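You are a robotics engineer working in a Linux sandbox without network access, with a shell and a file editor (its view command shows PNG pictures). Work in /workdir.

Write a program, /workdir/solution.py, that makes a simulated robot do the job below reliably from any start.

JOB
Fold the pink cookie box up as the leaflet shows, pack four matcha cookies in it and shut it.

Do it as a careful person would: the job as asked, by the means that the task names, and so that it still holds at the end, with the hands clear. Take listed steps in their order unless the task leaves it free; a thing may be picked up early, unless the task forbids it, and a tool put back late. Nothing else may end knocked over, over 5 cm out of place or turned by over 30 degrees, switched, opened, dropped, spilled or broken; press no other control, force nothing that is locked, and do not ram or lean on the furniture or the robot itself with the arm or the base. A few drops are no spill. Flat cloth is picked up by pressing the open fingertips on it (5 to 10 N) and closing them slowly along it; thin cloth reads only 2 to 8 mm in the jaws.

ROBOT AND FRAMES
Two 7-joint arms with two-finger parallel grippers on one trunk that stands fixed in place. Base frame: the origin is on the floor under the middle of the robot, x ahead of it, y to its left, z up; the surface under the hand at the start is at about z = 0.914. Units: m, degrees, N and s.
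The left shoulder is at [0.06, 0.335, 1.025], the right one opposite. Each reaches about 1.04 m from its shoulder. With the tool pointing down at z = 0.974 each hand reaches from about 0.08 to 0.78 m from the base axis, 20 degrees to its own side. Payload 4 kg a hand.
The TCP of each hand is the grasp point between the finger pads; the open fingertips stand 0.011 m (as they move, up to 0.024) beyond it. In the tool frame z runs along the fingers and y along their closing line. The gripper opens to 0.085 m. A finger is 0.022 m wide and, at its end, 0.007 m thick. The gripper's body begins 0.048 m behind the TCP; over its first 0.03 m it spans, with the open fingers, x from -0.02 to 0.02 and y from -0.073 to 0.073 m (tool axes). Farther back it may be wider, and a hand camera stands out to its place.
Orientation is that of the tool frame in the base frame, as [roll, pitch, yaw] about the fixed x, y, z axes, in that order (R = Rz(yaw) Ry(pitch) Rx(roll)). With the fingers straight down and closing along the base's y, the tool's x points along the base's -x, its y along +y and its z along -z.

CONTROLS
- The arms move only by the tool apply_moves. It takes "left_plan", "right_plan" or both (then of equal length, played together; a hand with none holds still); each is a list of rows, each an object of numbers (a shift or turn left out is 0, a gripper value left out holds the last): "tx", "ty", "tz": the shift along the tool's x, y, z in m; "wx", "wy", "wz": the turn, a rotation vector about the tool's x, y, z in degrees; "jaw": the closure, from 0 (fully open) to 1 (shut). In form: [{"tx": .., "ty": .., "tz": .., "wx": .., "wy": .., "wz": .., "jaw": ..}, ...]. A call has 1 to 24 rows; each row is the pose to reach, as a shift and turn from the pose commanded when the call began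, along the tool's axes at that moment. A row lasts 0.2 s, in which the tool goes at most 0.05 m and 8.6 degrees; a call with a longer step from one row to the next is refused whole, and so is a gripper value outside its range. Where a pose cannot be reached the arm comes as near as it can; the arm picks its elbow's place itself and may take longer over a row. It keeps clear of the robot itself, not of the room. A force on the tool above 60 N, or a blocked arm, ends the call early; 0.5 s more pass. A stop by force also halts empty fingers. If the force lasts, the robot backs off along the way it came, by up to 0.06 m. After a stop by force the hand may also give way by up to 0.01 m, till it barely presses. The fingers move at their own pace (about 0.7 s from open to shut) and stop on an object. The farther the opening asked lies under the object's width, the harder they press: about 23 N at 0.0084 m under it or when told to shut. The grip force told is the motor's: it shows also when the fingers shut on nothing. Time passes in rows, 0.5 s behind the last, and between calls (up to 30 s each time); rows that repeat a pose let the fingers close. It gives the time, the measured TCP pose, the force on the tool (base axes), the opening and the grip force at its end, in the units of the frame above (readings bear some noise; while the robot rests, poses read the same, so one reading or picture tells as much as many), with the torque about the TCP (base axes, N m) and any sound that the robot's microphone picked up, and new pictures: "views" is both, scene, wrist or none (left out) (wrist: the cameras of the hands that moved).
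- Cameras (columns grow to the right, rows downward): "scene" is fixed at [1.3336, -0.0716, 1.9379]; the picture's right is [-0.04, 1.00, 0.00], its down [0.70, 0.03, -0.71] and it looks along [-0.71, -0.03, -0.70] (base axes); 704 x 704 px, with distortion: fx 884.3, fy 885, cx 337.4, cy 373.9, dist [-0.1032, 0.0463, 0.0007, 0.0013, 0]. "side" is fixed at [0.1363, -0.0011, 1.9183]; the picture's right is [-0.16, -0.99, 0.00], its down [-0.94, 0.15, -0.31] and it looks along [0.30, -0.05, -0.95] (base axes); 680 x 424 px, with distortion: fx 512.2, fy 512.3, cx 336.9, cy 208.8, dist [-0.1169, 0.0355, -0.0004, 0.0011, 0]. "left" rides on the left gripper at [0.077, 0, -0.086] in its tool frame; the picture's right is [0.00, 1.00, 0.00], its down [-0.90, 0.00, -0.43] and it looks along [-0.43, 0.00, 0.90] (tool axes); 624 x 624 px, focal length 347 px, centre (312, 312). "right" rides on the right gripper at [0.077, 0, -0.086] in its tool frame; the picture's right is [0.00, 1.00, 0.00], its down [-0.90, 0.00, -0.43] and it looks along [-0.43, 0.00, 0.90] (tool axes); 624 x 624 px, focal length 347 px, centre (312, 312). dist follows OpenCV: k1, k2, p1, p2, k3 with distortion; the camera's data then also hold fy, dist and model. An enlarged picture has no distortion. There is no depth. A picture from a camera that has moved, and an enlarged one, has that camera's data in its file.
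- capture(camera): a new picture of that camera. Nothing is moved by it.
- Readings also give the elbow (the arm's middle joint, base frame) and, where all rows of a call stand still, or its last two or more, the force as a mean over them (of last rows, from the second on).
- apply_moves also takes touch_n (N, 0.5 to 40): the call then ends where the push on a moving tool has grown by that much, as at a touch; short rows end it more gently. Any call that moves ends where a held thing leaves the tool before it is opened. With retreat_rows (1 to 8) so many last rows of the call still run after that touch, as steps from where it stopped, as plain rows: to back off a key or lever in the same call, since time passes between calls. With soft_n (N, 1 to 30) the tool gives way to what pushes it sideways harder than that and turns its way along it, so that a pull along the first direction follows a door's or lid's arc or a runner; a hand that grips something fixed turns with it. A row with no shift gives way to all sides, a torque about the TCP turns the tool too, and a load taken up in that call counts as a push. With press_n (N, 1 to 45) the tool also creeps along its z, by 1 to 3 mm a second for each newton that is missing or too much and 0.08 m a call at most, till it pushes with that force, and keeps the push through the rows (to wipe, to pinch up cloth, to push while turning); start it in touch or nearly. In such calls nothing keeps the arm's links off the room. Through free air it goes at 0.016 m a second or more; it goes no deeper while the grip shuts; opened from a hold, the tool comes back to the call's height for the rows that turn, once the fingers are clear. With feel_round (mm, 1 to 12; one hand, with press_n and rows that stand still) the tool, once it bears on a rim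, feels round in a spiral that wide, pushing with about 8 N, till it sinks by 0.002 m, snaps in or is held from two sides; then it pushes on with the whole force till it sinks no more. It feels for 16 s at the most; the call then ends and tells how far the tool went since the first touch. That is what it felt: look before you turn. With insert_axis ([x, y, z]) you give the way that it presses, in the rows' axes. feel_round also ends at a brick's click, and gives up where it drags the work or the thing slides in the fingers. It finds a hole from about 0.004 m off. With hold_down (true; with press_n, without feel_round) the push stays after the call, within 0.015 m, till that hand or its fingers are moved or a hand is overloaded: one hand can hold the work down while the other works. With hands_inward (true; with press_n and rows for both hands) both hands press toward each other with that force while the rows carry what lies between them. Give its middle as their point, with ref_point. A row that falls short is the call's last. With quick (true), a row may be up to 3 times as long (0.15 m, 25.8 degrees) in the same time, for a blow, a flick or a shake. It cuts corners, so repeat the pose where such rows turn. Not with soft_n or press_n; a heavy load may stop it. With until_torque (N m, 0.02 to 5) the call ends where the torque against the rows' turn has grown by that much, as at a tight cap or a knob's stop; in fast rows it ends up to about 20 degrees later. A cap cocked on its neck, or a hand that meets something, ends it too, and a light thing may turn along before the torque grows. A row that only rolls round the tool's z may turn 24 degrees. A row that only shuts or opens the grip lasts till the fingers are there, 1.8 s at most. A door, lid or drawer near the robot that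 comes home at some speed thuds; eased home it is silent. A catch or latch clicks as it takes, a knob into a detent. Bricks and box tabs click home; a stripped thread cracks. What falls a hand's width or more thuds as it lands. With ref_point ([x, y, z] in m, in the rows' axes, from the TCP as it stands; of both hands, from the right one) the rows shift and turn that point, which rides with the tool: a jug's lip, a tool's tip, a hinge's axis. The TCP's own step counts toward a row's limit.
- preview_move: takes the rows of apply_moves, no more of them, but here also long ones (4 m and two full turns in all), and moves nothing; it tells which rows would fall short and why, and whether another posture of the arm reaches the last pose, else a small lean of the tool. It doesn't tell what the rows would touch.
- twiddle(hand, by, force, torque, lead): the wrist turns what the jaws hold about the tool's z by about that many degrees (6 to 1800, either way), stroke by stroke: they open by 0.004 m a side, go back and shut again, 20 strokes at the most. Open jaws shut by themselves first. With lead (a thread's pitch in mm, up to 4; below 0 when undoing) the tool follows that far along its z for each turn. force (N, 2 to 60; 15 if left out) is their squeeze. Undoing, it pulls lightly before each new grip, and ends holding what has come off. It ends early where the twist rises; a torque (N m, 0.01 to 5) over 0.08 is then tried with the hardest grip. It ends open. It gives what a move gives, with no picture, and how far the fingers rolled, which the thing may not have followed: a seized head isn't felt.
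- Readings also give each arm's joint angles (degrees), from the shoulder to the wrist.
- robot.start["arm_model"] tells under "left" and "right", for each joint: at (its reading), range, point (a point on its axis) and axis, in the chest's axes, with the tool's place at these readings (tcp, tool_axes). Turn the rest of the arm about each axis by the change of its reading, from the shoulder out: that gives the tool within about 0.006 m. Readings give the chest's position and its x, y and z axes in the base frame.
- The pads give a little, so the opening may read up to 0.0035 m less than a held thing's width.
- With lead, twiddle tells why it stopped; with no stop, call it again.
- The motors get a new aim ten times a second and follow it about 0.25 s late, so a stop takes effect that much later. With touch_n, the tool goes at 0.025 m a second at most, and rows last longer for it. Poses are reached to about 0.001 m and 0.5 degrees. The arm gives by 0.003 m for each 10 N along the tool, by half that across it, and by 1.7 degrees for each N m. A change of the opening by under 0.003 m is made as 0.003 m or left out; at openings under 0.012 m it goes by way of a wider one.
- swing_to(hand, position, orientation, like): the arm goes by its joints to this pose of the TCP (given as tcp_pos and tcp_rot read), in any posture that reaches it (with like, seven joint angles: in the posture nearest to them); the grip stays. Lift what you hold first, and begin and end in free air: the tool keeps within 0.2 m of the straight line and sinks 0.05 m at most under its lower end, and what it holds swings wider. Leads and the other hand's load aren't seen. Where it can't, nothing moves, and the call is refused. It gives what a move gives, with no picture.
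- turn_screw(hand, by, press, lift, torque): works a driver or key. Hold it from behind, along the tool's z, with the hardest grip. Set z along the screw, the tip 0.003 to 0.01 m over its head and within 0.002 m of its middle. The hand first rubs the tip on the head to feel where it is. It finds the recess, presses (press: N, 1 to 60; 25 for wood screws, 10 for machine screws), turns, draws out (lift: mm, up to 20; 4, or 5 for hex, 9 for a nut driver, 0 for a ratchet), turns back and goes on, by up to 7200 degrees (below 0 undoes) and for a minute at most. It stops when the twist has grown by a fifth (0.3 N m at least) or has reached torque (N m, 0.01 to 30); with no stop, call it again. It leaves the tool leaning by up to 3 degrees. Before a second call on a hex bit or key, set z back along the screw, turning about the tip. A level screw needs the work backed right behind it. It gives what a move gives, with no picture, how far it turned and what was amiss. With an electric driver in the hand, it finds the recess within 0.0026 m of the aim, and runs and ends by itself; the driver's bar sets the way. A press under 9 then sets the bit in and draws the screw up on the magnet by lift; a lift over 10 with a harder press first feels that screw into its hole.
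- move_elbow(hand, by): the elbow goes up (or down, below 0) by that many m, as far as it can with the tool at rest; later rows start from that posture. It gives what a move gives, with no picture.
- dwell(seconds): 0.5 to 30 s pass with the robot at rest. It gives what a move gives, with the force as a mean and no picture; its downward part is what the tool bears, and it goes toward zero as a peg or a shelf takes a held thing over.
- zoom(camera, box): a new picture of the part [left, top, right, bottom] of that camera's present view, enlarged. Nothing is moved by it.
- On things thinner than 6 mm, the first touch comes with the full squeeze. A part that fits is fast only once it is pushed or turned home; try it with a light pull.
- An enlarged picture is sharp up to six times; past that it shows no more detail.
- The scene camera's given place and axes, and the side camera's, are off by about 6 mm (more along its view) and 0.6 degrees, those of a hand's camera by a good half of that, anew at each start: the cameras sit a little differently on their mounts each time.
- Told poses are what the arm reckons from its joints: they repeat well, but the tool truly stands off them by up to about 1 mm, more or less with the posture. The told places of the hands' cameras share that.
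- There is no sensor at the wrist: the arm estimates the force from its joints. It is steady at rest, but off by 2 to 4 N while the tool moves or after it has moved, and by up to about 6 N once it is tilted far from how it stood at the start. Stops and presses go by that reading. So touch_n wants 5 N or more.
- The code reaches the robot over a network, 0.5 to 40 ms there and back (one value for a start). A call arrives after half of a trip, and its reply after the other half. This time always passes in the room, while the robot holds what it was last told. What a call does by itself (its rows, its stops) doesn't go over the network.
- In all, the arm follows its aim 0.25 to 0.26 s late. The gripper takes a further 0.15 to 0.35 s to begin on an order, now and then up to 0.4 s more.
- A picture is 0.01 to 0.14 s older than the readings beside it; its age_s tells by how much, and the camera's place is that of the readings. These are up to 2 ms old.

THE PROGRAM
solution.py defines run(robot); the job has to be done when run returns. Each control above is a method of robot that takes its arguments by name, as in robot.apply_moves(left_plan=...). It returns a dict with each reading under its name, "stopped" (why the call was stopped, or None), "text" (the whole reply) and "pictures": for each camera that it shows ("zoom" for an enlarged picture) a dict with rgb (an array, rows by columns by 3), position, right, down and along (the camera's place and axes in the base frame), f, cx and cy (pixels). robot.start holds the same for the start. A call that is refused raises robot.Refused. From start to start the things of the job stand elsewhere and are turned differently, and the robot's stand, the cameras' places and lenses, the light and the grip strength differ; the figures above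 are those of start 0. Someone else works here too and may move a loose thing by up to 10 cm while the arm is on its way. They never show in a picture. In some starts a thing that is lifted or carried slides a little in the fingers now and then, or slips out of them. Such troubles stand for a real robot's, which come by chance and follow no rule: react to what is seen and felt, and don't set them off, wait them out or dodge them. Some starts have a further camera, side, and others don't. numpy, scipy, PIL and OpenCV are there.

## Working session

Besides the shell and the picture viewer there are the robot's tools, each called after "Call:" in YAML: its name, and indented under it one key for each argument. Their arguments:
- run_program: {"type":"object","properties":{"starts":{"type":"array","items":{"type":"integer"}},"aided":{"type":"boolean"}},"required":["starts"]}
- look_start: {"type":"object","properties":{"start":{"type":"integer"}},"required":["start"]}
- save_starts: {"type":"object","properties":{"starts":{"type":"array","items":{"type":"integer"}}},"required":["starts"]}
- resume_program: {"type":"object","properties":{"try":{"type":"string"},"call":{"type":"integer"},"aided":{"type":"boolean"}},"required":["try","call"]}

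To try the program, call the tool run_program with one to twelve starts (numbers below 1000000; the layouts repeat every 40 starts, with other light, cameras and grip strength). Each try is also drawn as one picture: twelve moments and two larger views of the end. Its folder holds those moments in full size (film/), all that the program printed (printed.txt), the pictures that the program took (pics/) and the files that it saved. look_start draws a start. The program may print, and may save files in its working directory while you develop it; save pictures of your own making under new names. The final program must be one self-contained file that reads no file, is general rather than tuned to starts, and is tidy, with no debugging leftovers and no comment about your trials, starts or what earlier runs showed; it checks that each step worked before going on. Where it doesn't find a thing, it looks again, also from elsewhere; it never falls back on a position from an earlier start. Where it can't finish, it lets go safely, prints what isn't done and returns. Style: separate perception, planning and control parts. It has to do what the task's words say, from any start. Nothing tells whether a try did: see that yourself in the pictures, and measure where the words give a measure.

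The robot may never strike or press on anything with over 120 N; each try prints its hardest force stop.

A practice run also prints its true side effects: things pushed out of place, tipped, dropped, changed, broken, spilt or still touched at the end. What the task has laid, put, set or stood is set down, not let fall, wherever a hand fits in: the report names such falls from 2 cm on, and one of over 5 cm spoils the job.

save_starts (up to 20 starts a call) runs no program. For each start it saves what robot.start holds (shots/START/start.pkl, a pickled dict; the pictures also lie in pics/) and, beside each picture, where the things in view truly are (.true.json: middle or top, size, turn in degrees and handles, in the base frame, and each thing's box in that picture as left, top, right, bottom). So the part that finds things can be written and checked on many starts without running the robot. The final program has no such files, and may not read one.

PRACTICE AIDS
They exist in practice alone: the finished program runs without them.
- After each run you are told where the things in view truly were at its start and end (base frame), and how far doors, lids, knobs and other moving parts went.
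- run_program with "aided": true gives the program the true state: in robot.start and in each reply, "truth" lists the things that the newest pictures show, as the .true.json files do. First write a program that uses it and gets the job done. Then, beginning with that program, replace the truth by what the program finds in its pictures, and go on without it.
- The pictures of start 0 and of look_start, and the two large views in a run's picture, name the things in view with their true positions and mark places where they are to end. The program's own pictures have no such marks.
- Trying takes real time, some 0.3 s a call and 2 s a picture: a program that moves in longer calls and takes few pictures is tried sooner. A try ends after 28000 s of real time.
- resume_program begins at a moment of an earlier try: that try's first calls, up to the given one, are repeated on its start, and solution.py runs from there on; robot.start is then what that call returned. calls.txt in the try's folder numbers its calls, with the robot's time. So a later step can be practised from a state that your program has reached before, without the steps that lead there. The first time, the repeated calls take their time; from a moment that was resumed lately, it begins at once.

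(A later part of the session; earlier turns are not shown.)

View /workdir/v/a.png

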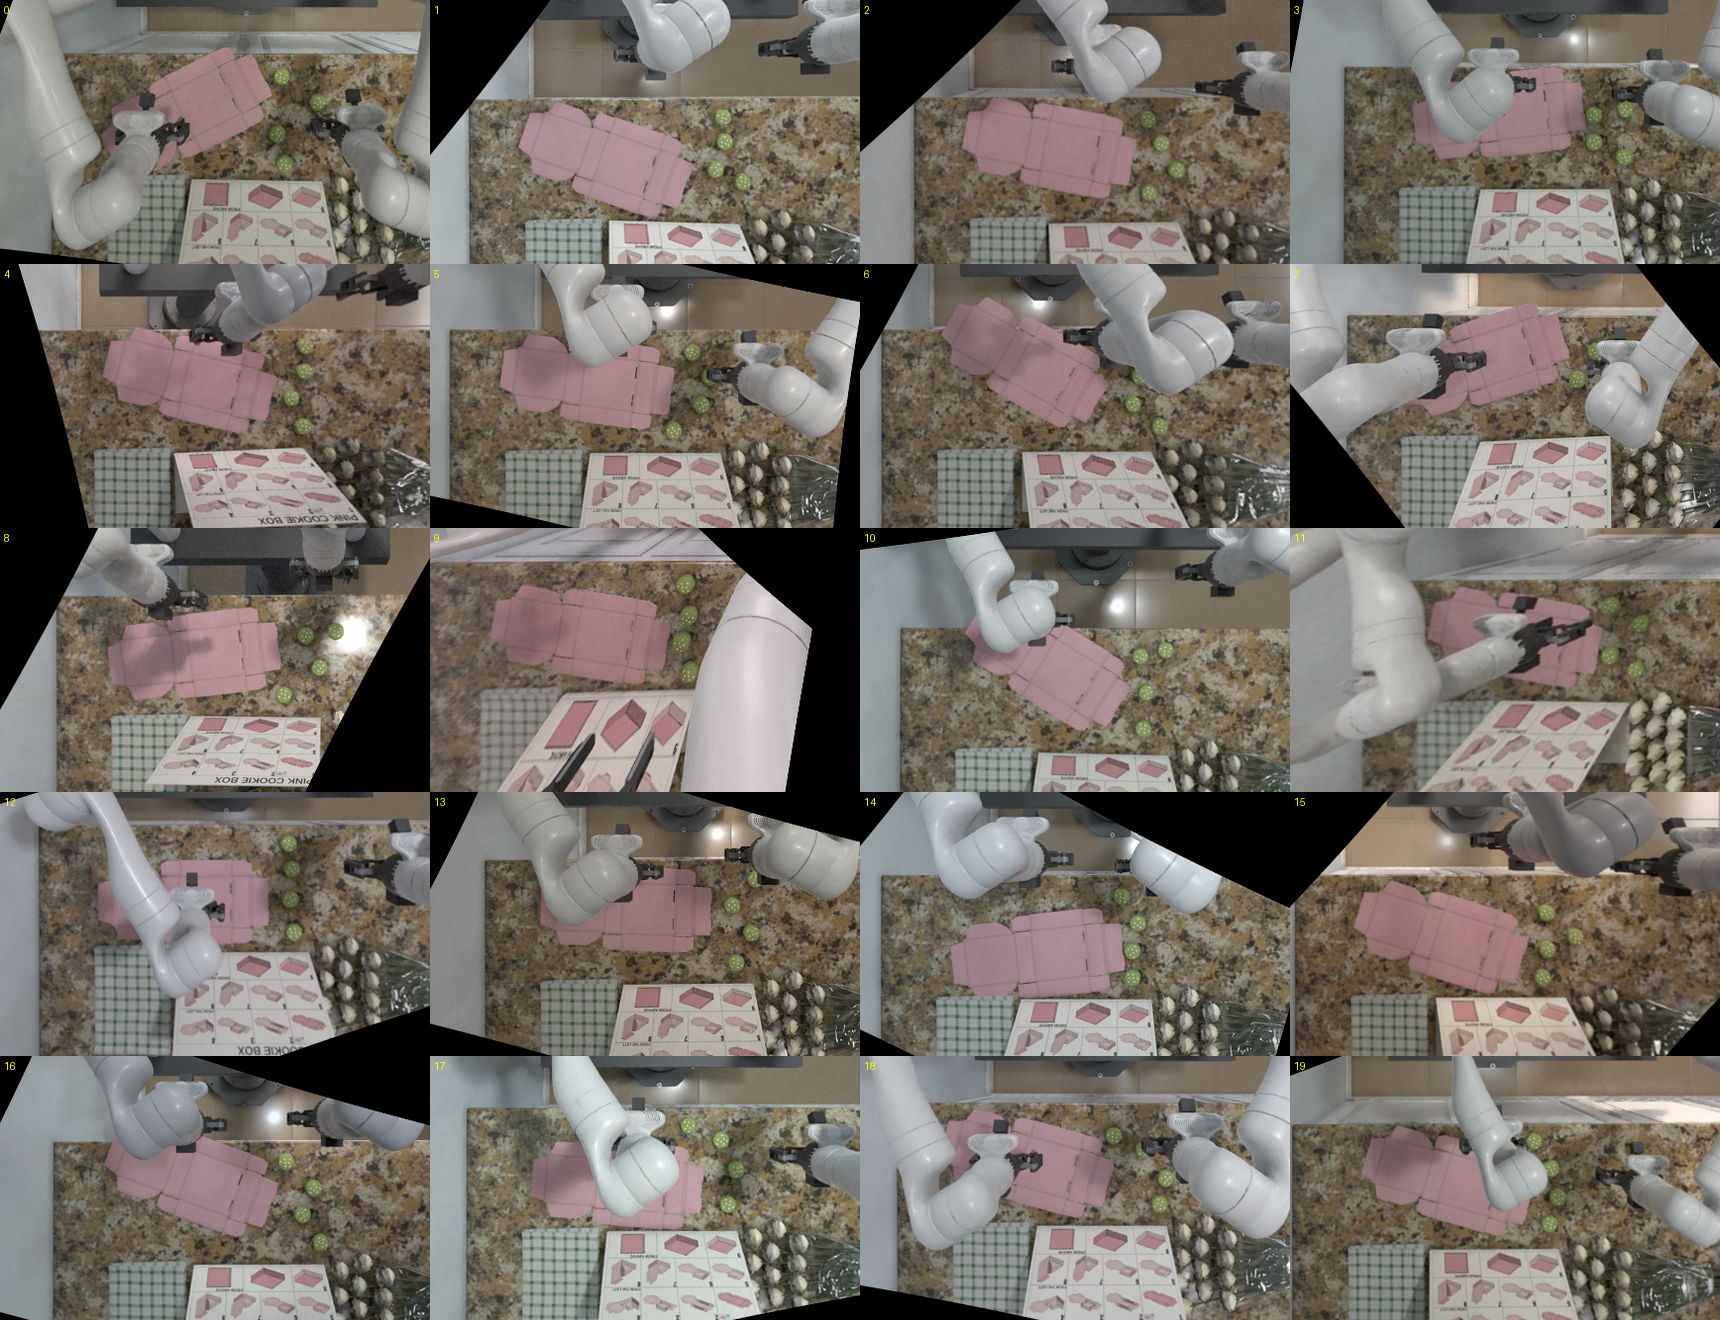

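```bash
cd /workdir; ls runs/022_start8; for r in 018 019 020 021 022 023 029 030 031 032; do echo "=== $r"; f=$(ls runs/${r}_start8/*.py 2>/dev/null | head -1); [ -n "$f" ] && sed -n '/^def run(robot)/,$p' $f; done
```

```text
calls.txt
film
film.png
log.txt
pics
printed.txt
solution.py
=== 018
def run(robot):
    g=Rig(robot); g.frame(); g.shown=('left',); I=np.eye(3); X=0
    def wall(a,r=40,lean=35):
        t=np.radians(a); return tipat(g,X,81.6+r*np.cos(t)+1.5*np.sin(t),1.5+r*np.sin(t)-1.5*np.cos(t),lean,0,-7)
    g.go(left=tipat(g,X,205,60,35,0,-7)); g.go(left=tipat(g,X,175,25,35,0,-7)); state(g,'pre')
    g.go(left=[tipat(g,X,140,25,35,0,-7)],step=.01); state(g,'mid')
    g.go(left=[wall(a) for a in range(45,96,5)],step=.008); 
    g.note(g.robot.dwell(seconds=15)); state(g,'up')
    g.go(left=[tipat(g,X,125,45,25,0,-7),tipat(g,X,160,80,20,0,-7)],step=.02); state(g,'rel')
    g.go(left=tipat(g,0,160,80,20,55,-34.5),hold=3)
    g.go(left=tipat(g,0,135,88,20,55,-34.5),hold=3)
    g.go(left=[roll(g,f) for f in (0,15,30,45)],step=.008); state(g,'f45')
    for f in (70,90,110,130,150,165,180):
        g.go(left=roll(g,f),step=.004,hold=2); print(g.last['text'].split('chest axes')[1].split('\n')[1:]); state(g,'f%d'%f); 
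=== 019
def run(robot):
    g=Rig(robot); g.frame(); g.shown=('left',); I=np.eye(3); X=0
    print([k for k in robot.start if k not in('pictures','truth','text','arm_model')])
    p=tipat(g,0,78.3,13,3,9,0)
    g.go(left=p[:2],jl=1,hold=4); st(g,'shut')
    for z in (11,9,7,5,3):
        g.go(left=tipat(g,0,78.3,z,3,9,0)[:2],step=.002,hold=1); st(g,'z%d'%z)
    g.go(jl=jawfor(30),hold=4); st(g,'open')
    g.go(left=tipat(g,0,78.3,90,3,30,0)); extra(g); state(g,'off'); zoom(g,'scene',(0,60,20),70)
=== 020
def run(robot):
    g=Rig(robot); g.frame(); g.shown=('left',); I=np.eye(3); X=0
    print(robot.start['taken'],robot.start['left_grip_force'])
    def dz(d,**k):
        p,R=g.cmd['left']; g.go(left=(p+[0,0,d/1000],R),step=.002,**k); st(g,'dz%.0f gf%.0f'%(d,g.last['left_grip_force']))
    for i in range(6): dz(-2,hold=1)
    g.go(jl=1,hold=4); st(g,'shut')
    for i in range(4): dz(-2,hold=1)
    zoom(g,'scene',(0,60,20),70)
    dz(6)
    g.go(jl=jawfor(30),hold=4); st(g,'open')
    g.go(left=tipat(g,0,78.3,90,3,30,0)); extra(g); state(g,'off'); zoom(g,'scene',(0,60,20),70)
=== 021
def run(robot):
    g=Rig(robot); g.frame(); g.shown=('right',)
    LR=RX(-20); I=np.eye(3)
    g.go(left=g.P(20,120,120,LR),right=g.P(-140,0,100),jr=1,jl=1)
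    g.go(left=g.P(0,35,8,LR,24))
    g.press('left',30); g.show('hold')
    lift(g,'right',(-76.5,0),(-1,0),50,I,upto=156,shift=(0,-45),dwell=15); state(g,'near')
    g.go(right=[g.P(-120,-100,75,I,24),g.P(140,-100,75,I,24),g.P(143,-30,75,I,24)])
    g.frame()
    lift(g,'right',(76.5,-20),(1,0),50,I,upto=156,shift=(0,-25),dwell=15); state(g,'far')
    g.frame()
    ear(g,'right',1,-1,86,160,I); g.go(right=g.P(0,-120,80,I,24))
    ear(g,'right',-1,-1,86,160,I); state(g,'backears')
    g.shown=('left',)
    g.go(right=[g.P(0,-60,80,RX(20),24),g.P(0,-40,8,RX(20),24)]); g.press('right',30)
    free(g,'left',30); g.go(left=g.P(0,90,80,I,24)); g.snap('left'); g.frame()
    ear(g,'left',1,1,86,150,I); g.go(left=g.P(0,120,80,I,24))
    ear(g,'left',-1,1,86,150,I); state(g,'ears')
    free(g,'right',30); g.go(right=g.P(0,-60,120,RX(20),24)); g.go(right=g.P(0,-330,300,RX(20),24)); g.frame()
    tiltfront(g)
    g.go(left=g.P(0,200,130,RX(-20),24)); reframe(g)
    g.go(right=g.P(0,-60,120,RX(20),24));g.go(right=g.P(0,-40,8,RX(20),24)); g.press('right',30); reframe(g); state(g,'held')
    rollover(g)
    g.go(jl=1,hold=5); st(g,'shut')
    g.go(jl=jawfor(30),hold=4); st(g,'open')
    g.go(left=tipat(g,0,78.3,90,3,30,0)); extra(g); state(g,'off'); zoom(g,'scene',(0,60,20),70)
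=== 022
def run(robot):
    g=Rig(robot); reframe(g); g.shown=('left',)
    rollover(g)
    g.go(jl=1,hold=5); st(g,'shut')
    g.go(jl=jawfor(30),hold=4); st(g,'open')
    g.go(left=tipat(g,0,78.3,90,3,30,0)); extra(g); state(g,'off'); zoom(g,'scene',(0,60,20),70)
=== 023
def run(robot):
    g=Rig(robot); reframe(g); g.shown=('left',); I=np.eye(3)
    g.go(left=g.P(0,78.3,62,I,24),jl=1,hold=3)
    for z in (52,49,46):
        g.go(left=g.P(0,78.3,z,I,24),step=.003,hold=1); print({k:v for k,v in g.last.items() if 'sound' in k or 'hear' in k}); st(g,'top%d'%z)
    g.go(left=g.P(0,78.3,90,I,24)); st(g,'after')
    free(g,'right',30); g.go(right=[g.P(0,-60,90,I,24),g.P(0,-300,90,I,24)])
    LR=RX(-30)
    g.go(left=[g.P(0,-130,90,LR,24),g.P(0,-170,10,LR,24)]); g.press('left',30); g.show('hold'); reframe(g); g.shown=('right',)
    lift(g,'right',(0,-284.5),(0,-1),38.5,I,half=7,force=11,upto=168,dwell=5); state(g,'flap')
    g.go(right=g.P(-125,-250,70,I,24))
    lift(g,'right',(-71.7,-240),(-1,0),42,I,upto=168,dwell=5); state(g,'near')
    g.go(right=g.P(125,-250,70,I,24)); g.frame()
    lift(g,'right',(71.7,-240),(1,0),42,I,upto=168,dwell=5); state(g,'far')
=== 029
def run(robot):
    g=Rig(robot); g.frame(); g.shown=('right',); h='right'
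    LR=RX(-20)
    g.go(left=g.P(20,120,120,LR),right=[g.P(-140,-40,150),g.P(-140,-40,150,RZ(-90)),g.P(-140,-40,150,RZ(-180))],jr=1,jl=1)
    g.go(left=g.P(0,35,8,LR,24)); g.press('left',30); elbow(g,h)
    def trial(R,half,sx,N,top,step,z0=-.7):
        g.snap(h); g.frame(); L=126.5+half
        g.go(right=[g.P(sx*(L+5),-20,20,R,24),g.P(sx*(L+5),-20,4,R,24)]); g.go(right=[g.P(sx*(L+5),-20,z0,R,24),g.P(sx*(L-2),-20,z0,R,24)],step=.003); g.show('touch')
        p,Rw=g.cmd[h]; ax=[float(v) for v in Rw.T@g.B@[-sx,0,0]]
        n=int(top/step); rows=[(p,Rw)]*6+[(p+[0,0,top/1000*k/n],Rw) for k in range(1,n+1)]
        g.go(right=rows,press_n=N,insert_axis=ax); extra(g); g.snap(h,'N%d step%.1f'%(N,step))
        p,Rw=g.cmd[h]; g.go(right=(p+g.B@[sx*.02,0,0.005],Rw)); g.sync(h); g.snap(h,'rel')
    for N,step in ((9,1.5),(12,1.5),(15,1.5),(12,4)): trial(RZ(-180),11,-1,N,12,step)
    g.go(right=g.P(-150,-40,100,RZ(-270),24))
    for N,step in ((9,1.5),(12,1.5),(15,1.5)): trial(RZ(-270),7,-1,N,12,step)
    trial(RZ(-270),7,-1,13,28,2)
=== 030
def run(robot):
    g=Rig(robot); reframe(g); g.shown=('right',); I=np.eye(3); h='right'
    free(g,'right',30); g.go(right=[g.P(0,-50,100,RX(20),24),g.P(-60,-60,100,RZ(-90),24)],left=g.P(-60,260,150,I,24)); elbow(g,h)
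    R=RX(-20)@RZ(-90)
    g.go(right=tipped(g,0,R,back=60),jr=jawfor(35),hold=2); g.go(right=tipped(g,0,R)); g.go(jr=1,hold=5)
    g.go(right=[g.P(-76.5,15,27,R,24),g.P(-76.5,95,27,R,24),g.P(-76.5,95,22,R,24)],step=.02); g.c=g.c+g.B@[0,.08,0]
    g.go(right=[tipped(g,a,R) for a in np.linspace(0,90,16)[1:]],step=.012); extra(g); g.note(robot.dwell(seconds=15)); state(g,'tilt')
    g.go(right=[tipped(g,a,R) for a in np.linspace(90,48,8)[1:]],step=.012); g.go(jr=jawfor(35),hold=5); state(g,'open')
    g.go(right=tipped(g,48,R,back=70)); R2=RZ(-180)
    g.go(right=[g.P(-40,-300,120,RZ(-90),24),g.P(0,-330,90,R2,24)],jr=1); elbow(g,h); state(g,'away')
    LR=RX(-27)
    g.go(left=[g.P(-20,100,230,LR,24),g.P(0,-110,190,LR,24),g.P(0,-185,10,LR,24)]); g.press('left',30); state(g,'hold')
    lift2(g,h,(0,-284.5),(0,-1),38.5,R2,7,112,dwell=0); state(g,'flap')
    R3=RZ(-270)
    g.go(right=g.P(-125,-240,70,R3,24)); lift2(g,h,(-71.7,-240),(-1,0),42,R3,7,168); state(g,'near')
    g.go(right=[g.P(-110,-270,70,R3,24),g.P(110,-270,70,R3,24)]); lift2(g,h,(71.7,-240),(1,0),42,R3,7,168); state(g,'far')
    free(g,'left',20); g.go(left=[g.P(0,-110,190,LR,24),g.P(-20,100,230,LR,24),g.P(-60,200,200,I,24)]); state(g,'left off')
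    t=g.truth['box']['tilt']
    g.go(right=[g.P(0,-270,100,RZ(-180),24),g.P(-76,-250,120,RZ(-90),24),tipped(g,t,R,back=70)],jr=jawfor(35)); elbow(g,h)
    g.go(right=tipped(g,t,R)); g.go(jr=1,hold=5); state(g,'pinched')
    g.go(right=[tipped(g,a,R) for a in np.linspace(t,0,10)[1:]],step=.012); g.go(jr=jawfor(35),hold=5); g.go(right=tipped(g,0,R,back=70)); state(g,'down')
=== 031
def run(robot):
    g=Rig(robot); reframe(g); g.shown=('right',); I=np.eye(3); h='right'
    t=np.radians(g.truth['box']['tilt']); g.c=g.c+g.B@[0,(81.6-81.6*np.cos(t))/1000,0]
    R2=RZ(-180); R3=RZ(-270)
    lift2(g,h,(0,-284.5),(0,-1),38.5,R2,7,116,dwell=5); state(g,'flap')
    g.go(right=g.P(-125,-240,70,R3,24)); lift2(g,h,(-71.7,-240),(-1,0),42,R3,7,168,trace=True); state(g,'near')
    g.go(right=[g.P(-110,-270,70,R3,24),g.P(110,-270,70,R2,24)]); lift2(g,h,(71.7,-240),(1,0),42,R2,11,168,trace=True); state(g,'far')
=== 032
def run(robot):
    g=Rig(robot); reframe(g); g.shown=('left',); I=np.eye(3)
    t=np.radians(g.truth['box']['tilt']); g.c=g.c+g.B@[0,(81.6-81.6*np.cos(t))/1000,0]
    g.go(right=[g.P(100,-300,150,RZ(-180),24),g.P(-20,-330,200,RZ(-90),24)])
    free(g,'left',12); p,R=g.cmd['left']; g.go(left=(p+g.B@[0,.012,.05],R),step=.006); g.go(left=[g.P(0,-110,120,RX(-27),24),g.P(0,100,150,RZ(45),24)]); reframe(g); state(g,'off')
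    g.snap('scene'); cs=cookies(g); print(np.round(cs).tolist())
    g.snap('left'); cs+= [c for c in cookies(g) if min(np.linalg.norm(c-d) for d in cs)>10]
    cs.sort(key=lambda c:c[1])
    for c,(sx,sy) in zip(cs,((1,-1),(-1,-1),(1,1),(-1,1))): pack(g,c,sx,sy)
    reframe(g); state(g,'packed'); g.shown=('left','right')
    g.go(left=frontstop(g,100,90),jl=jawfor(70)); g.go(left=[frontstop(g,92),frontstop(g,83.6)],step=.01)
    def at(b,l,r,lean=10,out=0): return fin(g,*lidpt(b,l,r,out),lean)
    y,z=lidpt(26,0,153); g.go(right=[fin(g,y-55,160,10),fin(g,y-35,z-14,10),fin(g,y-3,z-14,10)],step=.02)
    def end(b,l): y,z=lidpt(b,l,153); return fin(g,y-2,z-14*min(1,(b+l)/90+.7),10)
    g.go(right=[end(b,3) for b in range(30,71,5)],step=.012); state(g,'b70')
    g.go(right=[at(b,5,139) for b in range(75,92,5)],step=.012); state(g,'b90')
    g.go(right=[at(90,l,135) for l in (10,20,30,40,50)],step=.012); state(g,'l50')
    g.go(right=[at(90,l,135) for l in (30,10)]+[backstop(g,-110,170)],step=.012); state(g,'rel')
    g.go(right=backstop(g,-105,100),jr=jawfor(70)); g.go(right=[backstop(g,-92),backstop(g,-83.6)],step=.01)
    g.go(left=[frontstop(g,110,60),g.P(0,130,200,RZ(90),24),g.P(0,60,220,I,24)]); state(g,'ready')
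    g.go(left=[tuck(g,l,62,op=70) for l in (15,20)]); g.sync('left')
    g.go(left=[tuck(g,l,62,op=70) for l in range(25,69,4)],step=.012); state(g,'l65')
    for l,f,r in ((68,50,20),(68,80,20),(69,106,20),(74,106,20),(79,104,20),(83,85,12)):
        persist(g,'left',tuck(g,l,f,r),step=.005,hold=2); state(g,'t%d %d'%(l,f))
    g.go(left=tuck(g,84,60,12,op=50),step=.005,hold=2); state(g,'open')
    p,R=g.cmd['left']; g.go(left=(p+[0,0,.03],R),step=.005); state(g,'free')
    g.go(left=g.P(0,50,110,I,24),jl=1,hold=3); g.go(left=g.P(0,50,52,I,24),step=.005); state(g,'pressed')
    g.go(left=g.P(0,50,49,I,24),step=.005); g.note(robot.dwell(seconds=10)); state(g,'pressed')
    g.go(left=g.P(0,50,110,I,24),step=.01); g.go(right=[backstop(g,-100),backstop(g,-130,150)]); state(g,'end'); g.note(robot.dwell(seconds=20)); state(g,'end'); zoom(g,'scene',(0,0,30),110)
```

```bash
cd /workdir; for r in 021 022 032 033; do echo "== $r"; cat runs/${r}_start8/log.txt | sed "s/ o0.0//g; s/ t0//" | tr -s ' ' | sed -z 's/\n box/ box/g' | cut -c1-230 | grep -v '^pre\|^stroke' | tail -42; done | cut -c1-215
```

```text
== 021
hold t=5.5 R [-141. 0.3 76.8] F[ 1. -0.2 1.2] box[0 0 1] y-173
top t=42.9 R [-52. -43.9 23.5] F[-4.8 0.1 8.5] box[ 4 -2 1] y-173 rbe=-27 rfe=-27 rs=146
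near t=47.0 R [-138.1 0.3 60.6] F[ 0.7 -0.1 -0.4] box[ 4 -2 1] y-173 rbe=-13 rfe=-13 rs=87
top t=86.0 R [ 52.3 -43.4 25.6] F[5. 1.3 7. ] box[-3 -2 1] y-174 lbe=-21 lfe=-21 ls=143 rbe=-13 rfe=-13 rs=87
far t=89.7 R [136.8 -19. 60.5] F[ 1.3 -0.8 -0.6] box[-3 -2 1] y-174 lbe=-9 lfe=-9 ls=85 rbe=-13 rfe=-13 rs=87
eartop t=101.4 R [ 49. -43.7 19. ] F[ 1.2 -0.3 1.1] box[1 0 1] y-174 lbe=155 lfe=-9 ls=80 rbe=-13 rfe=-13 rs=87
eartop t=117.1 R [-49.8 -44.1 18.4] F[1. 0.8 0.9] box[1 0 1] y-174 lbe=90 lfe=-9 ls=80 rbe=158 rfe=-13 rs=81
backears t=119.4 R [-38.4 -96.3 79.8] F[ 0.6 -1.4 -0.8] box[1 0 1] y-174 lbe=90 lfe=-9 ls=80 rbe=92 rfe=-13 rs=81
eartop t=137.7 L [44.3 50. 18.7] F[ 1.1 -0.2 -0.2] box[0 0 1] y-174 lbe=90 lfe=147 ls=82 rbe=92 rfe=-13 rs=81
eartop t=152.4 L [-43.9 49.5 19.3] F[ 2.1 0.3 -1.2] box[1 0 1] y-174 lbe=90 lfe=86 ls=81 rbe=92 rfe=148 rs=84
ears t=154.8 L [-38.1 96.9 80. ] F[ 0.9 -0.1 -0.6] box[1 0 1] y-174 lbe=90 lfe=86 ls=81 rbe=92 rfe=86 rs=82
OFF right 72.7 0.3 ['right hand out of reach, approached as far as the arm can: row 8 (row 8: joint 6, 7 at its end (1 is at the shoulder); short by 0.037 m and 0.0 degrees)', "right joints allow a turn about the to
tilt t=172.5 L [-76.8 62.5 91.1] F[ 0.2 -1.6 2.5] o2.7 box[ 1 53 78] y-175 t68 bw=-2 fw=67 iw=0 lbe=90 lfe=84 ls=81 rbe=92 rfe=88 rs=89 wt=1
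held t=187.9 L [ -0.3 201.4 130.6] F[ 1.1 0.3 -0.5] o34.7 box[0 0 1] y-174 fw=32 iw=0 lbe=90 lfe=84 ls=81 rbe=92 rfe=85 rs=87 wt=1
wallup t=193.6 L [ 0.5 117.4 75.9] F[ 1.5 1.9 -0.6] o54.7 box[0 0 1] y-174 fw=84 iw=4 lbe=90 lfe=88 ls=81 rbe=92 rfe=89 rs=87 wt=5
f30 t=195.6 L [ 0.8 95.8 72.6] F[-0. 2.5 0. ] o55.1 box[0 1 1] y-174 fw=90 iw=10 lbe=90 lfe=91 ls=81 rbe=92 rfe=90 rs=87 wt=12
f60 t=197.3 L [ 0.8 80. 62. ] F[1.1 0.9 2.8] o55.8 box[0 1 1] y-174 fw=90 iw=13 lbe=90 lfe=94 ls=81 rbe=92 rfe=90 rs=87 wt=37
f90 t=199.0 L [ 0.8 72.7 45.2] F[1.4 1.9 4.6] o55.8 box[0 1 1] y-174 fw=90 iw=13 lbe=90 lfe=98 ls=84 rbe=92 rfe=90 rs=88 wt=67
f110 t=200.5 L [ 0.7 62.9 41.5] F[2.7 1.3 3.7] o42.8 box[0 1 1] y-174 fw=90 iw=12 lbe=90 lfe=96 ls=89 rbe=92 rfe=90 rs=89 wt=85
f130 t=201.8 L [ 0.7 65.4 36.7] F[1.4 2.5 7.2] o37.1 box[0 1 1] y-174 fw=90 iw=17 lbe=90 lfe=93 ls=90 rbe=92 rfe=90 rs=90 wt=98
STOP stopped in row 4 (left hand): the held thing left the tool; the comman
 TXT ['stopped in row 4 (left hand): the held thing left the tool; the commanded pose is now the measured one']
f150 t=203.5 L [ 0.6 69.2 29.2] F[-0.5 1.5 0.8] o28.6 box[0 1 1] y-174 fw=90 iw=38 lbe=90 lfe=91 ls=90 rbe=92 rfe=90 rs=90 wt=97
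STOP stopped in row 4 (left hand): the held thing left the tool; the comman
 TXT ['stopped in row 4 (left hand): the held thing left the tool; the commanded pose is now the measured one']
f165 t=205.1 L [ 0.7 73.4 25. ] F[-0.8 -0.3 -0.9] o20.4 box[0 1 1] y-174 fw=90 iw=58 lbe=90 lfe=90 ls=90 rbe=92 rfe=89 rs=90 wt=97
f180 t=206.4 L [ 0.8 74.8 24.9] F[ 1.3 -5.2 9.9] o18.7 box[0 1 1] y-174 fw=88 iw=62 lbe=90 lfe=89 ls=90 rbe=92 rfe=89 rs=90 wt=96
shut t=208.1 L [ 0.9 74.9 24.9] F[ 1.2 -5. 9.8] o18.7 box[0 1 1] y-174 fw=88 iw=63 lbe=90 lfe=89 ls=90 rbe=92 rfe=89 rs=90 wt=96
open t=210.3 L [ 1.8 75. 26.8] F[ 0.5 -1.4 2.1] o29.9 box[0 1 1] y-174 fw=88 iw=50 lbe=90 lfe=89 ls=90 rbe=92 rfe=89 rs=90 wt=95
off t=211.2 L [ 0.3 78.6 89.5] F[ 0.2 0.5 -1.6] o29.9 box[0 1 1] y-174 fw=51 iw=33 lbe=90 lfe=86 ls=86 rbe=92 rfe=86 rs=87 wt=55
== 022
wallup t=192.9 L [ -0.4 117.6 74.9] F[ 2.1 1.4 -0.1] o54.7 box[0 0 1] y-174 fw=85 iw=4 lbe=90 lfe=88 ls=81 rbe=92 rfe=89 rs=87 wt=5
f30 t=194.8 L [ 0. 96.7 70.9] F[1.4 1.9 0.7] o54.7 box[0 0 1] y-174 fw=90 iw=11 lbe=90 lfe=91 ls=81 rbe=92 rfe=90 rs=87 wt=13
f60 t=196.8 L [ 0.3 80.2 59.1] F[1.3 1.6 2.4] o55.8 box[0 1 1] y-174 fw=90 iw=13 lbe=90 lfe=95 ls=81 rbe=92 rfe=90 rs=87 wt=41
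f90 t=198.7 L [ 0.2 73.2 41. ] F[-0.4 1.8 4.1] o55.8 box[0 1 1] y-174 fw=90 iw=12 lbe=90 lfe=97 ls=86 rbe=92 rfe=90 rs=88 wt=76
f110 t=200.2 L [ 0.2 62.4 36.5] F[1.7 2.1 4.1] o44.9 box[0 1 1] y-174 fw=90 iw=11 lbe=90 lfe=93 ls=90 rbe=92 rfe=90 rs=89 wt=94
f130 t=201.6 L [ 0.2 65.3 31.5] F[1.8 2.9 7.8] o38.4 box[0 1 1] y-174 fw=90 iw=27 lbe=90 lfe=92 ls=90 rbe=92 rfe=90 rs=90 wt=98
STOP stopped in row 5 (left hand): the held thing left the tool; the comman
f150 t=204.4 L [ 0.4 69. 19.3] F[0.3 2.3 5. ] o29.2 box[0 1 1] y-174 fw=90 iw=48 lbe=90 lfe=90 ls=90 rbe=92 rfe=90 rs=90 wt=98
STOP stopped in row 3 (left hand): the held thing left the tool; the comman
f160 t=207.2 L [-0.3 71.8 15.1] F[-0.9 -0.6 0.9] o24.5 box[0 1 1] y-174 fw=89 iw=59 lbe=90 lfe=89 ls=90 rbe=92 rfe=89 rs=90 wt=97
STOP stopped in row 3 (left hand): the held thing left the tool; the comman
f170 t=209.6 L [-0.2 73.5 14.9] F[-1. -1.2 -1.3] o21.1 box[0 1 1] y-174 fw=88 iw=71 lbe=90 lfe=89 ls=90 rbe=92 rfe=89 rs=90 wt=90
f180 t=210.7 L [ 0.1 75.5 15.8] F[-0. -4. -0.9] o18.0 box[0 1 1] y-174 fw=88 iw=85 lbe=90 lfe=89 ls=88 rbe=92 rfe=89 rs=89 wt=81
shut t=213.0 L [ 0.3 79. 16.7] F[-0.2 1.7 2.3] o10.5 box[0 1 1] y-174 fw=89 iw=108 lbe=90 lfe=89 ls=88 rbe=92 rfe=89 rs=89 wt=69
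open t=214.9 L [-0.2 77.9 15.4] F[ 0.4 -1.1 -0.5] o30.3 box[0 1 1] y-174 fw=89 iw=100 lbe=90 lfe=89 ls=88 rbe=92 rfe=89 rs=89 wt=78
off t=216.6 L [ 1.5 77.2 87.7] F[ 0.6 0. -0.4] o30.3 box[0 1 1] y-174 fw=89 iw=99 lbe=90 lfe=89 ls=88 rbe=92 rfe=89 rs=89 wt=79
== 032
grip 4.0 t=363.8 L [149. 117.8 4.9] F[-0.2 -1.4 -0.4] o49.6 box[0 0 1] y-173 fw=89 iw=97 lf=52 ls=88 rfe=89 rlw=94 wt=81
over t=366.4 L [ 28.5 -27.8 67.5] F[ 1. -0. -1.5] o49.6 box[0 0 1] y-173 bw=29 fw=89 iw=97 lbe=89 lf=52 ls=88 rbe=90 rfe=89 rs=89 wt=81
down t=367.9 L [ 29.1 -28. 7.4] F[ 1.3 0.2 -1.1] o49.6 box[0 0 1] y-173 bw=29 fw=89 iw=97 lbe=89 lf=52 ls=88 rbe=90 rfe=89 rs=89 wt=81
open t=369.8 L [ 29.1 -27.9 7.4] F[ 1.2 0.6 -1.7] o56.1 box[0 0 1] y-173 bw=29 fw=89 iw=97 lbe=89 lf=52 ls=88 rbe=90 rfe=89 rs=89 wt=81
up t=371.1 L [ 28.7 -28.3 84.9] F[ 0.8 1.7 -1.5] o56.1 box[0 0 1] y-173 bw=29 fw=89 iw=97 lbe=89 lf=52 lfe=89 ls=88 rbe=90 rs=89 wt=81
[[29.0, -28.0, 12.0], [-23.0, 295.0, 9.0], [81.0, 233.0, 9.0], [-20.0, 204.0, 9.0]]
grip 5.0 t=377.4 L [-21.7 203.8 5.4] F[ 1.8 -1. 0.9] o49.6 box[0 0 1] y-173 fw=89 iw=97 lf=52 lfe=89 llw=98 ls=88 rlw=94 rs=89 wt=81
over t=380.2 L [-29.1 -28.3 66.8] F[ 1.5 -0.5 1.3] o49.6 box[0 0 1] y-173 bw=29 fw=89 iw=97 lbe=89 lf=52 lfe=89 ls=88 rbe=90 rs=89 wt=81
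down t=381.7 L [-29.3 -27.9 8.3] F[ 2. -1.6 0.4] o49.6 box[0 0 1] y-173 bw=29 fw=89 iw=97 lbe=89 lf=52 lfe=89 ls=88 rbe=90 rs=89 wt=81
open t=383.6 L [-29.5 -28. 7.5] F[ 2.3 -0.6 -0.1] o56.1 box[0 0 1] y-173 bw=29 fw=89 iw=97 lbe=89 lf=52 lfe=89 ls=88 rbe=90 rs=89 wt=81
up t=385.1 L [-29.6 -28. 85.3] F[ 2.2 -1.2 -0.4] o56.1 box[0 0 1] y-173 bw=29 fw=89 iw=97 lbe=89 lf=52 ls=88 rbe=90 rfe=89 rs=89 wt=81
[[29.0, -28.0, 12.0], [-28.0, -27.0, 12.0], [81.0, 233.0, 9.0], [-23.0, 295.0, 9.0]]
grip 5.0 t=390.6 L [ 81.1 232.8 5.5] F[ 1.1 0.3 -1.6] o49.6 box[0 0 1] y-173 fw=89 iw=97 lf=52 llw=98 rfe=89 rlw=94 wt=81
over t=393.3 L [29.1 27.6 66.8] F[ 1.1 1. -1.6] o49.6 box[0 0 1] y-173 bw=29 fw=89 iw=97 lbe=89 lf=52 ls=88 rbe=90 rfe=89 rs=89 wt=81
down t=394.9 L [29.4 28.2 7.9] F[ 0.4 0.9 -0.3] o49.6 box[0 0 1] y-173 bw=29 fw=89 iw=97 lbe=89 lf=52 ls=88 rbe=90 rfe=89 rs=89 wt=81
open t=396.8 L [29.4 28.2 8. ] F[ 0.4 1.2 -1.5] o56.1 box[0 0 1] y-173 bw=29 fw=89 iw=97 lbe=89 lf=52 ls=88 rbe=90 rfe=89 rs=89 wt=81
up t=398.1 L [28.5 27.3 85.2] F[ 0.9 0.6 -2.6] o56.1 box[0 0 1] y-173 bw=29 fw=89 iw=97 lbe=89 lf=52 ls=88 rbe=90 rfe=89 rs=89 wt=81
[[29.0, -28.0, 12.0], [-28.0, -27.0, 12.0], [29.0, 28.0, 12.0], [-23.0, 295.0, 9.0]]
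grip 5.0 t=404.6 L [-24.2 295.3 5.5] F[ 1.2 -0.6 -0.8] o49.6 box[0 0 1] y-173 fw=89 iw=97 lf=52 llw=98 rfe=89 rlw=94 wt=81
over t=407.7 L [-30. 28.5 66.6] F[ 1.3 -0.8 -0.6] o49.6 box[0 0 1] y-173 bw=29 fw=89 iw=97 lbe=89 lf=52 ls=88 rbe=90 rfe=89 rs=89 wt=81
down t=409.2 L [-29.9 28.2 8.4] F[1.5 0.6 1.2] o49.6 box[0 0 1] y-173 bw=29 fw=89 iw=97 lbe=89 lf=52 ls=88 rbe=90 rfe=89 rs=89 wt=81
open t=411.1 L [-29.9 28.2 7.3] F[ 1.5 0.5 -0.5] o56.1 box[0 0 1] y-173 bw=29 fw=89 iw=97 lbe=89 lf=52 ls=88 rbe=90 rfe=89 rs=89 wt=81
up t=412.4 L [-29.2 28.7 84.7] F[ 0.4 -0.8 -0.8] o56.1 box[0 0 1] y-173 bw=29 fw=89 iw=97 lbe=89 lf=52 lfe=89 ls=88 rbe=90 rs=89 wt=81
[[29.0, -28.0, 12.0], [-28.0, -27.0, 12.0], [29.0, 28.0, 12.0], [-29.0, 27.0, 12.0]]
packed t=412.4 L [-29.2 28.7 84.7] F[ 0.4 -0.8 -0.8] o56.1 box[0 0 1] y-173 bw=29 fw=89 iw=97 lbe=89 lf=52 lfe=89 ls=88 rbe=90 rs=89 wt=81
b70 t=423.9 L [-0.6 89.3 31.7] F[ 1.5 -0.3 -0.4] o70.0 R [ -0.6 -159.1 178.2] F[ 1.4 -0.4 0.2] box[0 0 1] y-173 fw=89 iw=97 lf=54 lid=4 llw=98 ls=88 rbe=90 rlw=94 rs=89 wt=81
b90 t=426.3 L [-0.6 89.2 31.7] F[ 1.5 -0.5 -0.4] o70.0 R [ -0.5 -83.2 188.9] F[ 2.6 -0.4 -0.2] box[0 0 1] y-173 bw=87 fw=89 iw=97 lf=54 lid=7 llw=98 ls=88 rlw=94 rs=89 wt=81
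l50 t=428.9 L [-0.7 89.2 31.7] F[ 1.4 -0.5 -0.4] o70.0 R [ -1.3 8.5 137.7] F[ 0.7 -0.9 0.1] box[0 0 1] y-173 bw=90 fw=89 iw=97 lbe=90 lf=54 lid=48 llw=97 ls=88 rbe=90 rlw=94 rs=89 wt=81
rel t=432.1 L [-0.7 89.2 31.7] F[ 1.6 -0.6 -0.2] o70.0 R [ -0.8 -118.1 163. ] F[2.4 0.3 0.7] box[0 0 1] y-173 bw=62 fw=89 iw=97 lf=54 lfe=89 lid=26 llw=97 ls=88 rfe=89 rlw=94 rs=89 wt=81
STOP stopped in row 3 (right hand): the held thing left the tool; the comma
ready t=436.1 L [ -1.2 117.8 90.8] F[ 1.4 -0.3 0.3] o70.0 R [ -0.3 -91.2 31.2] F[1.7 0.5 0. ] o68.7 box[ 1 25 1] y-172 bw=59 fw=89 iw=97 lbe=90 lfe=89 lid=41 llw=97 rbe=92 rfe=89 rlw=94 rs=89 wt=82
l65 t=442.0 L [-0.4 68.3 97.6] F[ 1.2 -0.3 -1.5] o70.0 R [ -0.3 -91.3 31.2] F[2.8 0.8 0. ] o68.7 box[ 2 51 1] y-173 bw=56 fw=89 iw=97 lbe=90 lid=33 llw=97 rbe=91 rfe=89 rlw=94 wt=82
t68 50 t=443.6 L [ 0.1 57.5 97.8] F[ 1.8 -0.9 -0.4] o42.2 R [ -0.3 -91.3 31.3] F[2.9 0.7 0.1] o68.7 box[ 2 51 1] y-173 bw=56 fw=89 iw=97 lbe=90 lid=33 llw=97 rbe=91 rlw=94 rs=89 wt=82
t68 80 t=445.0 L [ 0.6 54. 95.4] F[ 1.1 -1.5 0.8] o36.7 R [ -0.3 -91.1 31.3] F[2.8 0.5 0.1] o68.7 box[ 2 51 1] y-173 bw=56 fw=89 iw=97 lbe=90 lid=33 llw=97 rbe=91 rlw=94 rs=89 wt=82
t69 106 t=446.4 L [ 0.5 51.1 92. ] F[ 1. -1. -0.3] o29.9 R [ -0.3 -91.2 31.3] F[3.3 0.6 0.1] o68.7 box[ 2 51 1] y-173 bw=56 fw=89 iw=97 lbe=90 lid=33 ls=88 rbe=91 rlw=94 rs=89 wt=82
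t74 106 t=447.9 L [ 0. 54.2 80.4] F[ 1.9 -0.7 -0.1] o29.9 R [ -0.3 -91.2 31.3] F[3.2 0.7 0.2] o68.7 box[ 2 51 1] y-173 bw=56 fw=89 iw=97 lbe=90 lid=33 ls=88 rbe=91 rfe=89 rs=89 wt=82
t79 104 t=449.5 L [ 0.5 56.4 68.7] F[ 1.8 -0.9 0.7] o29.9 R [ -0.3 -91.2 31.3] F[3.4 0.8 0. ] o68.7 box[ 2 51 1] y-173 bw=56 fw=89 iw=97 lbe=90 lid=33 ls=88 rbe=91 rfe=89 rs=89 wt=82
t83 85 t=450.9 L [ 0.1 60. 62.7] F[ 1.7 -0.1 0.4] o29.9 R [ -0.3 -91.4 31.2] F[3.3 1. 0.1] o68.7 box[ 2 51 1] y-173 bw=56 fw=89 iw=97 lbe=90 lid=33 ls=88 rbe=91 rfe=89 rs=89 wt=82
open t=452.3 L [ 0.5 69.8 57.3] F[ 2.4 0. -0.5] o50.0 R [ -0.3 -91.3 31.3] F[2.9 0.9 0. ] o68.7 box[ 2 51 1] y-173 bw=56 fw=89 iw=97 lbe=90 lid=33 ls=88 rbe=91 rfe=89 rs=89 wt=82
free t=454.1 L [ 0.4 69.6 87.5] F[ 3.1 -0.4 0.8] o50.0 R [ -0.3 -91.2 31.3] F[3. 1. 0.1] o68.7 box[ 2 51 1] y-173 bw=56 fw=89 iw=97 lbe=90 lid=33 rbe=91 rfe=89 rlw=94 rs=89 wt=82
end t=473.3 L [ -0. 50.5 110. ] F[ 1.8 -0.9 -1.5] R [ -0.5 -138.4 142.8] F[ 2.9 0.8 -0.9] o68.7 box[ 2 51 1] y-173 fw=89 iw=97 lf=-5 lid=28 llw=97 ls=88 rbe=91 rlw=94 rs=89 wt=82
end t=493.8 L [ 0.1 50.6 110. ] F[ 1.9 -1. -1.6] R [ -0.5 -138.2 142.6] F[ 3.1 1. -1. ] o68.7 box[ 2 51 1] y-173 fw=89 iw=97 lf=-5 lid=28 llw=97 ls=88 rbe=91 rlw=94 rs=89 wt=82
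== 033
l77 t=444.2 L [-0.1 86.8 27. ] F[ 1.9 -0.8 -0.8] o70.0 box[ 0 -1 1] y-173 bw=90 fw=89 lbe=90 lf=54 lid=76 llw=97 ls=88 rbe=90 rlw=94 rs=89 wt=81
rel t=448.4 L [-0.1 86.8 27. ] F[ 1.9 -0.8 -0.9] o70.0 box[ 0 -1 1] y-173 bw=64 fw=89 iw=97 lf=54 lid=53 llw=97 ls=88 rlw=94 rs=89 wt=81
ready t=457.8 L [ -0.2 60. 219.8] F[ 1.6 -0.5 -1.2] o70.0 box[1 4 1] y-173 bw=83 iw=97 lbe=90 lf=54 lid=48 llw=97 ls=88 rbe=92 rlw=94 rs=89 wt=81
l65 t=462.6 L [-0.5 67.9 98.8] F[ 2.5 -0.5 -0.2] o70.0 box[1 4 1] y-173 bw=84 fw=89 iw=97 lbe=89 lf=56 lid=69 rbe=89 rfe=89 rlw=94 wt=81
t68 50 t=464.2 L [-0.2 58. 99.2] F[ 2.4 0. -0.3] o42.2 box[1 4 1] y-173 bw=85 fw=89 iw=97 lbe=89 lf=56 lid=72 rbe=89 rfe=89 rlw=94 wt=81
STOP stopped in row 4 (right hand): the held thing left the tool; the comma
t68 80 t=466.7 L [-0.1 54.2 95.4] F[ 1.7 -0. 0.3] o37.1 box[1 3 1] y-173 bw=85 fw=89 iw=97 lbe=89 lf=72 lid=73 llw=97 rbe=89 rfe=89 rlw=94 wt=81
t69 106 t=468.1 L [ 0.1 51.6 92.6] F[2.2 1.6 0.6] o29.6 box[1 2 1] y-173 bw=85 fw=89 iw=97 lbe=89 lf=94 lid=74 llw=97 rbe=89 rfe=89 rlw=94 wt=81
t74 106 t=469.6 L [-0.1 54.1 80.7] F[1.9 0.8 1.6] o29.6 box[1 2 1] y-173 bw=86 fw=89 iw=97 lbe=89 lf=97 lid=78 llw=97 rbe=89 rfe=89 rlw=94 wt=81
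t79 104 t=471.2 L [-0.3 57.1 69.3] F[1.6 1.8 1.2] o29.6 box[1 2 1] y-173 bw=86 fw=89 iw=97 lbe=89 lf=95 lid=82 llw=97 rbe=89 rfe=89 rlw=94 wt=81
t83 85 t=472.6 L [-0.3 59.3 63.2] F[ 2. -0.9 -0.2] o29.6 box[1 3 1] y-173 bw=86 fw=89 iw=97 lbe=89 lf=91 lid=85 llw=97 rbe=89 rfe=89 rlw=94 wt=81
open t=474.0 L [ 0.1 69.1 57.6] F[ 1.5 -1.3 -0.9] o50.3 box[1 3 1] y-173 bw=87 fw=89 iw=97 lbe=89 lf=90 lid=86 llw=97 rbe=89 rfe=89 rlw=94 wt=81
free t=475.8 L [-0.6 69.5 88.4] F[ 1.3 -1.2 -0.8] o50.3 box[1 3 1] y-173 bw=87 fw=89 iw=97 lbe=89 lf=90 lid=86 llw=97 rbe=89 rfe=89 rlw=94 wt=81
end t=495.0 L [ -0.4 49.8 110.1] F[ 2.6 -0.8 -0.4] box[1 3 1] y-173 fw=89 iw=97 lf=85 lid=94 llw=97 ls=89 rfe=89 rlw=94 rs=89 wt=81
end t=515.5 L [ -0.4 49.8 110.1] F[ 2.6 -0.9 -0.5] box[1 3 1] y-173 fw=89 iw=97 lf=85 lid=94 llw=97 ls=89 rfe=89 rlw=94 rs=89 wt=81
```

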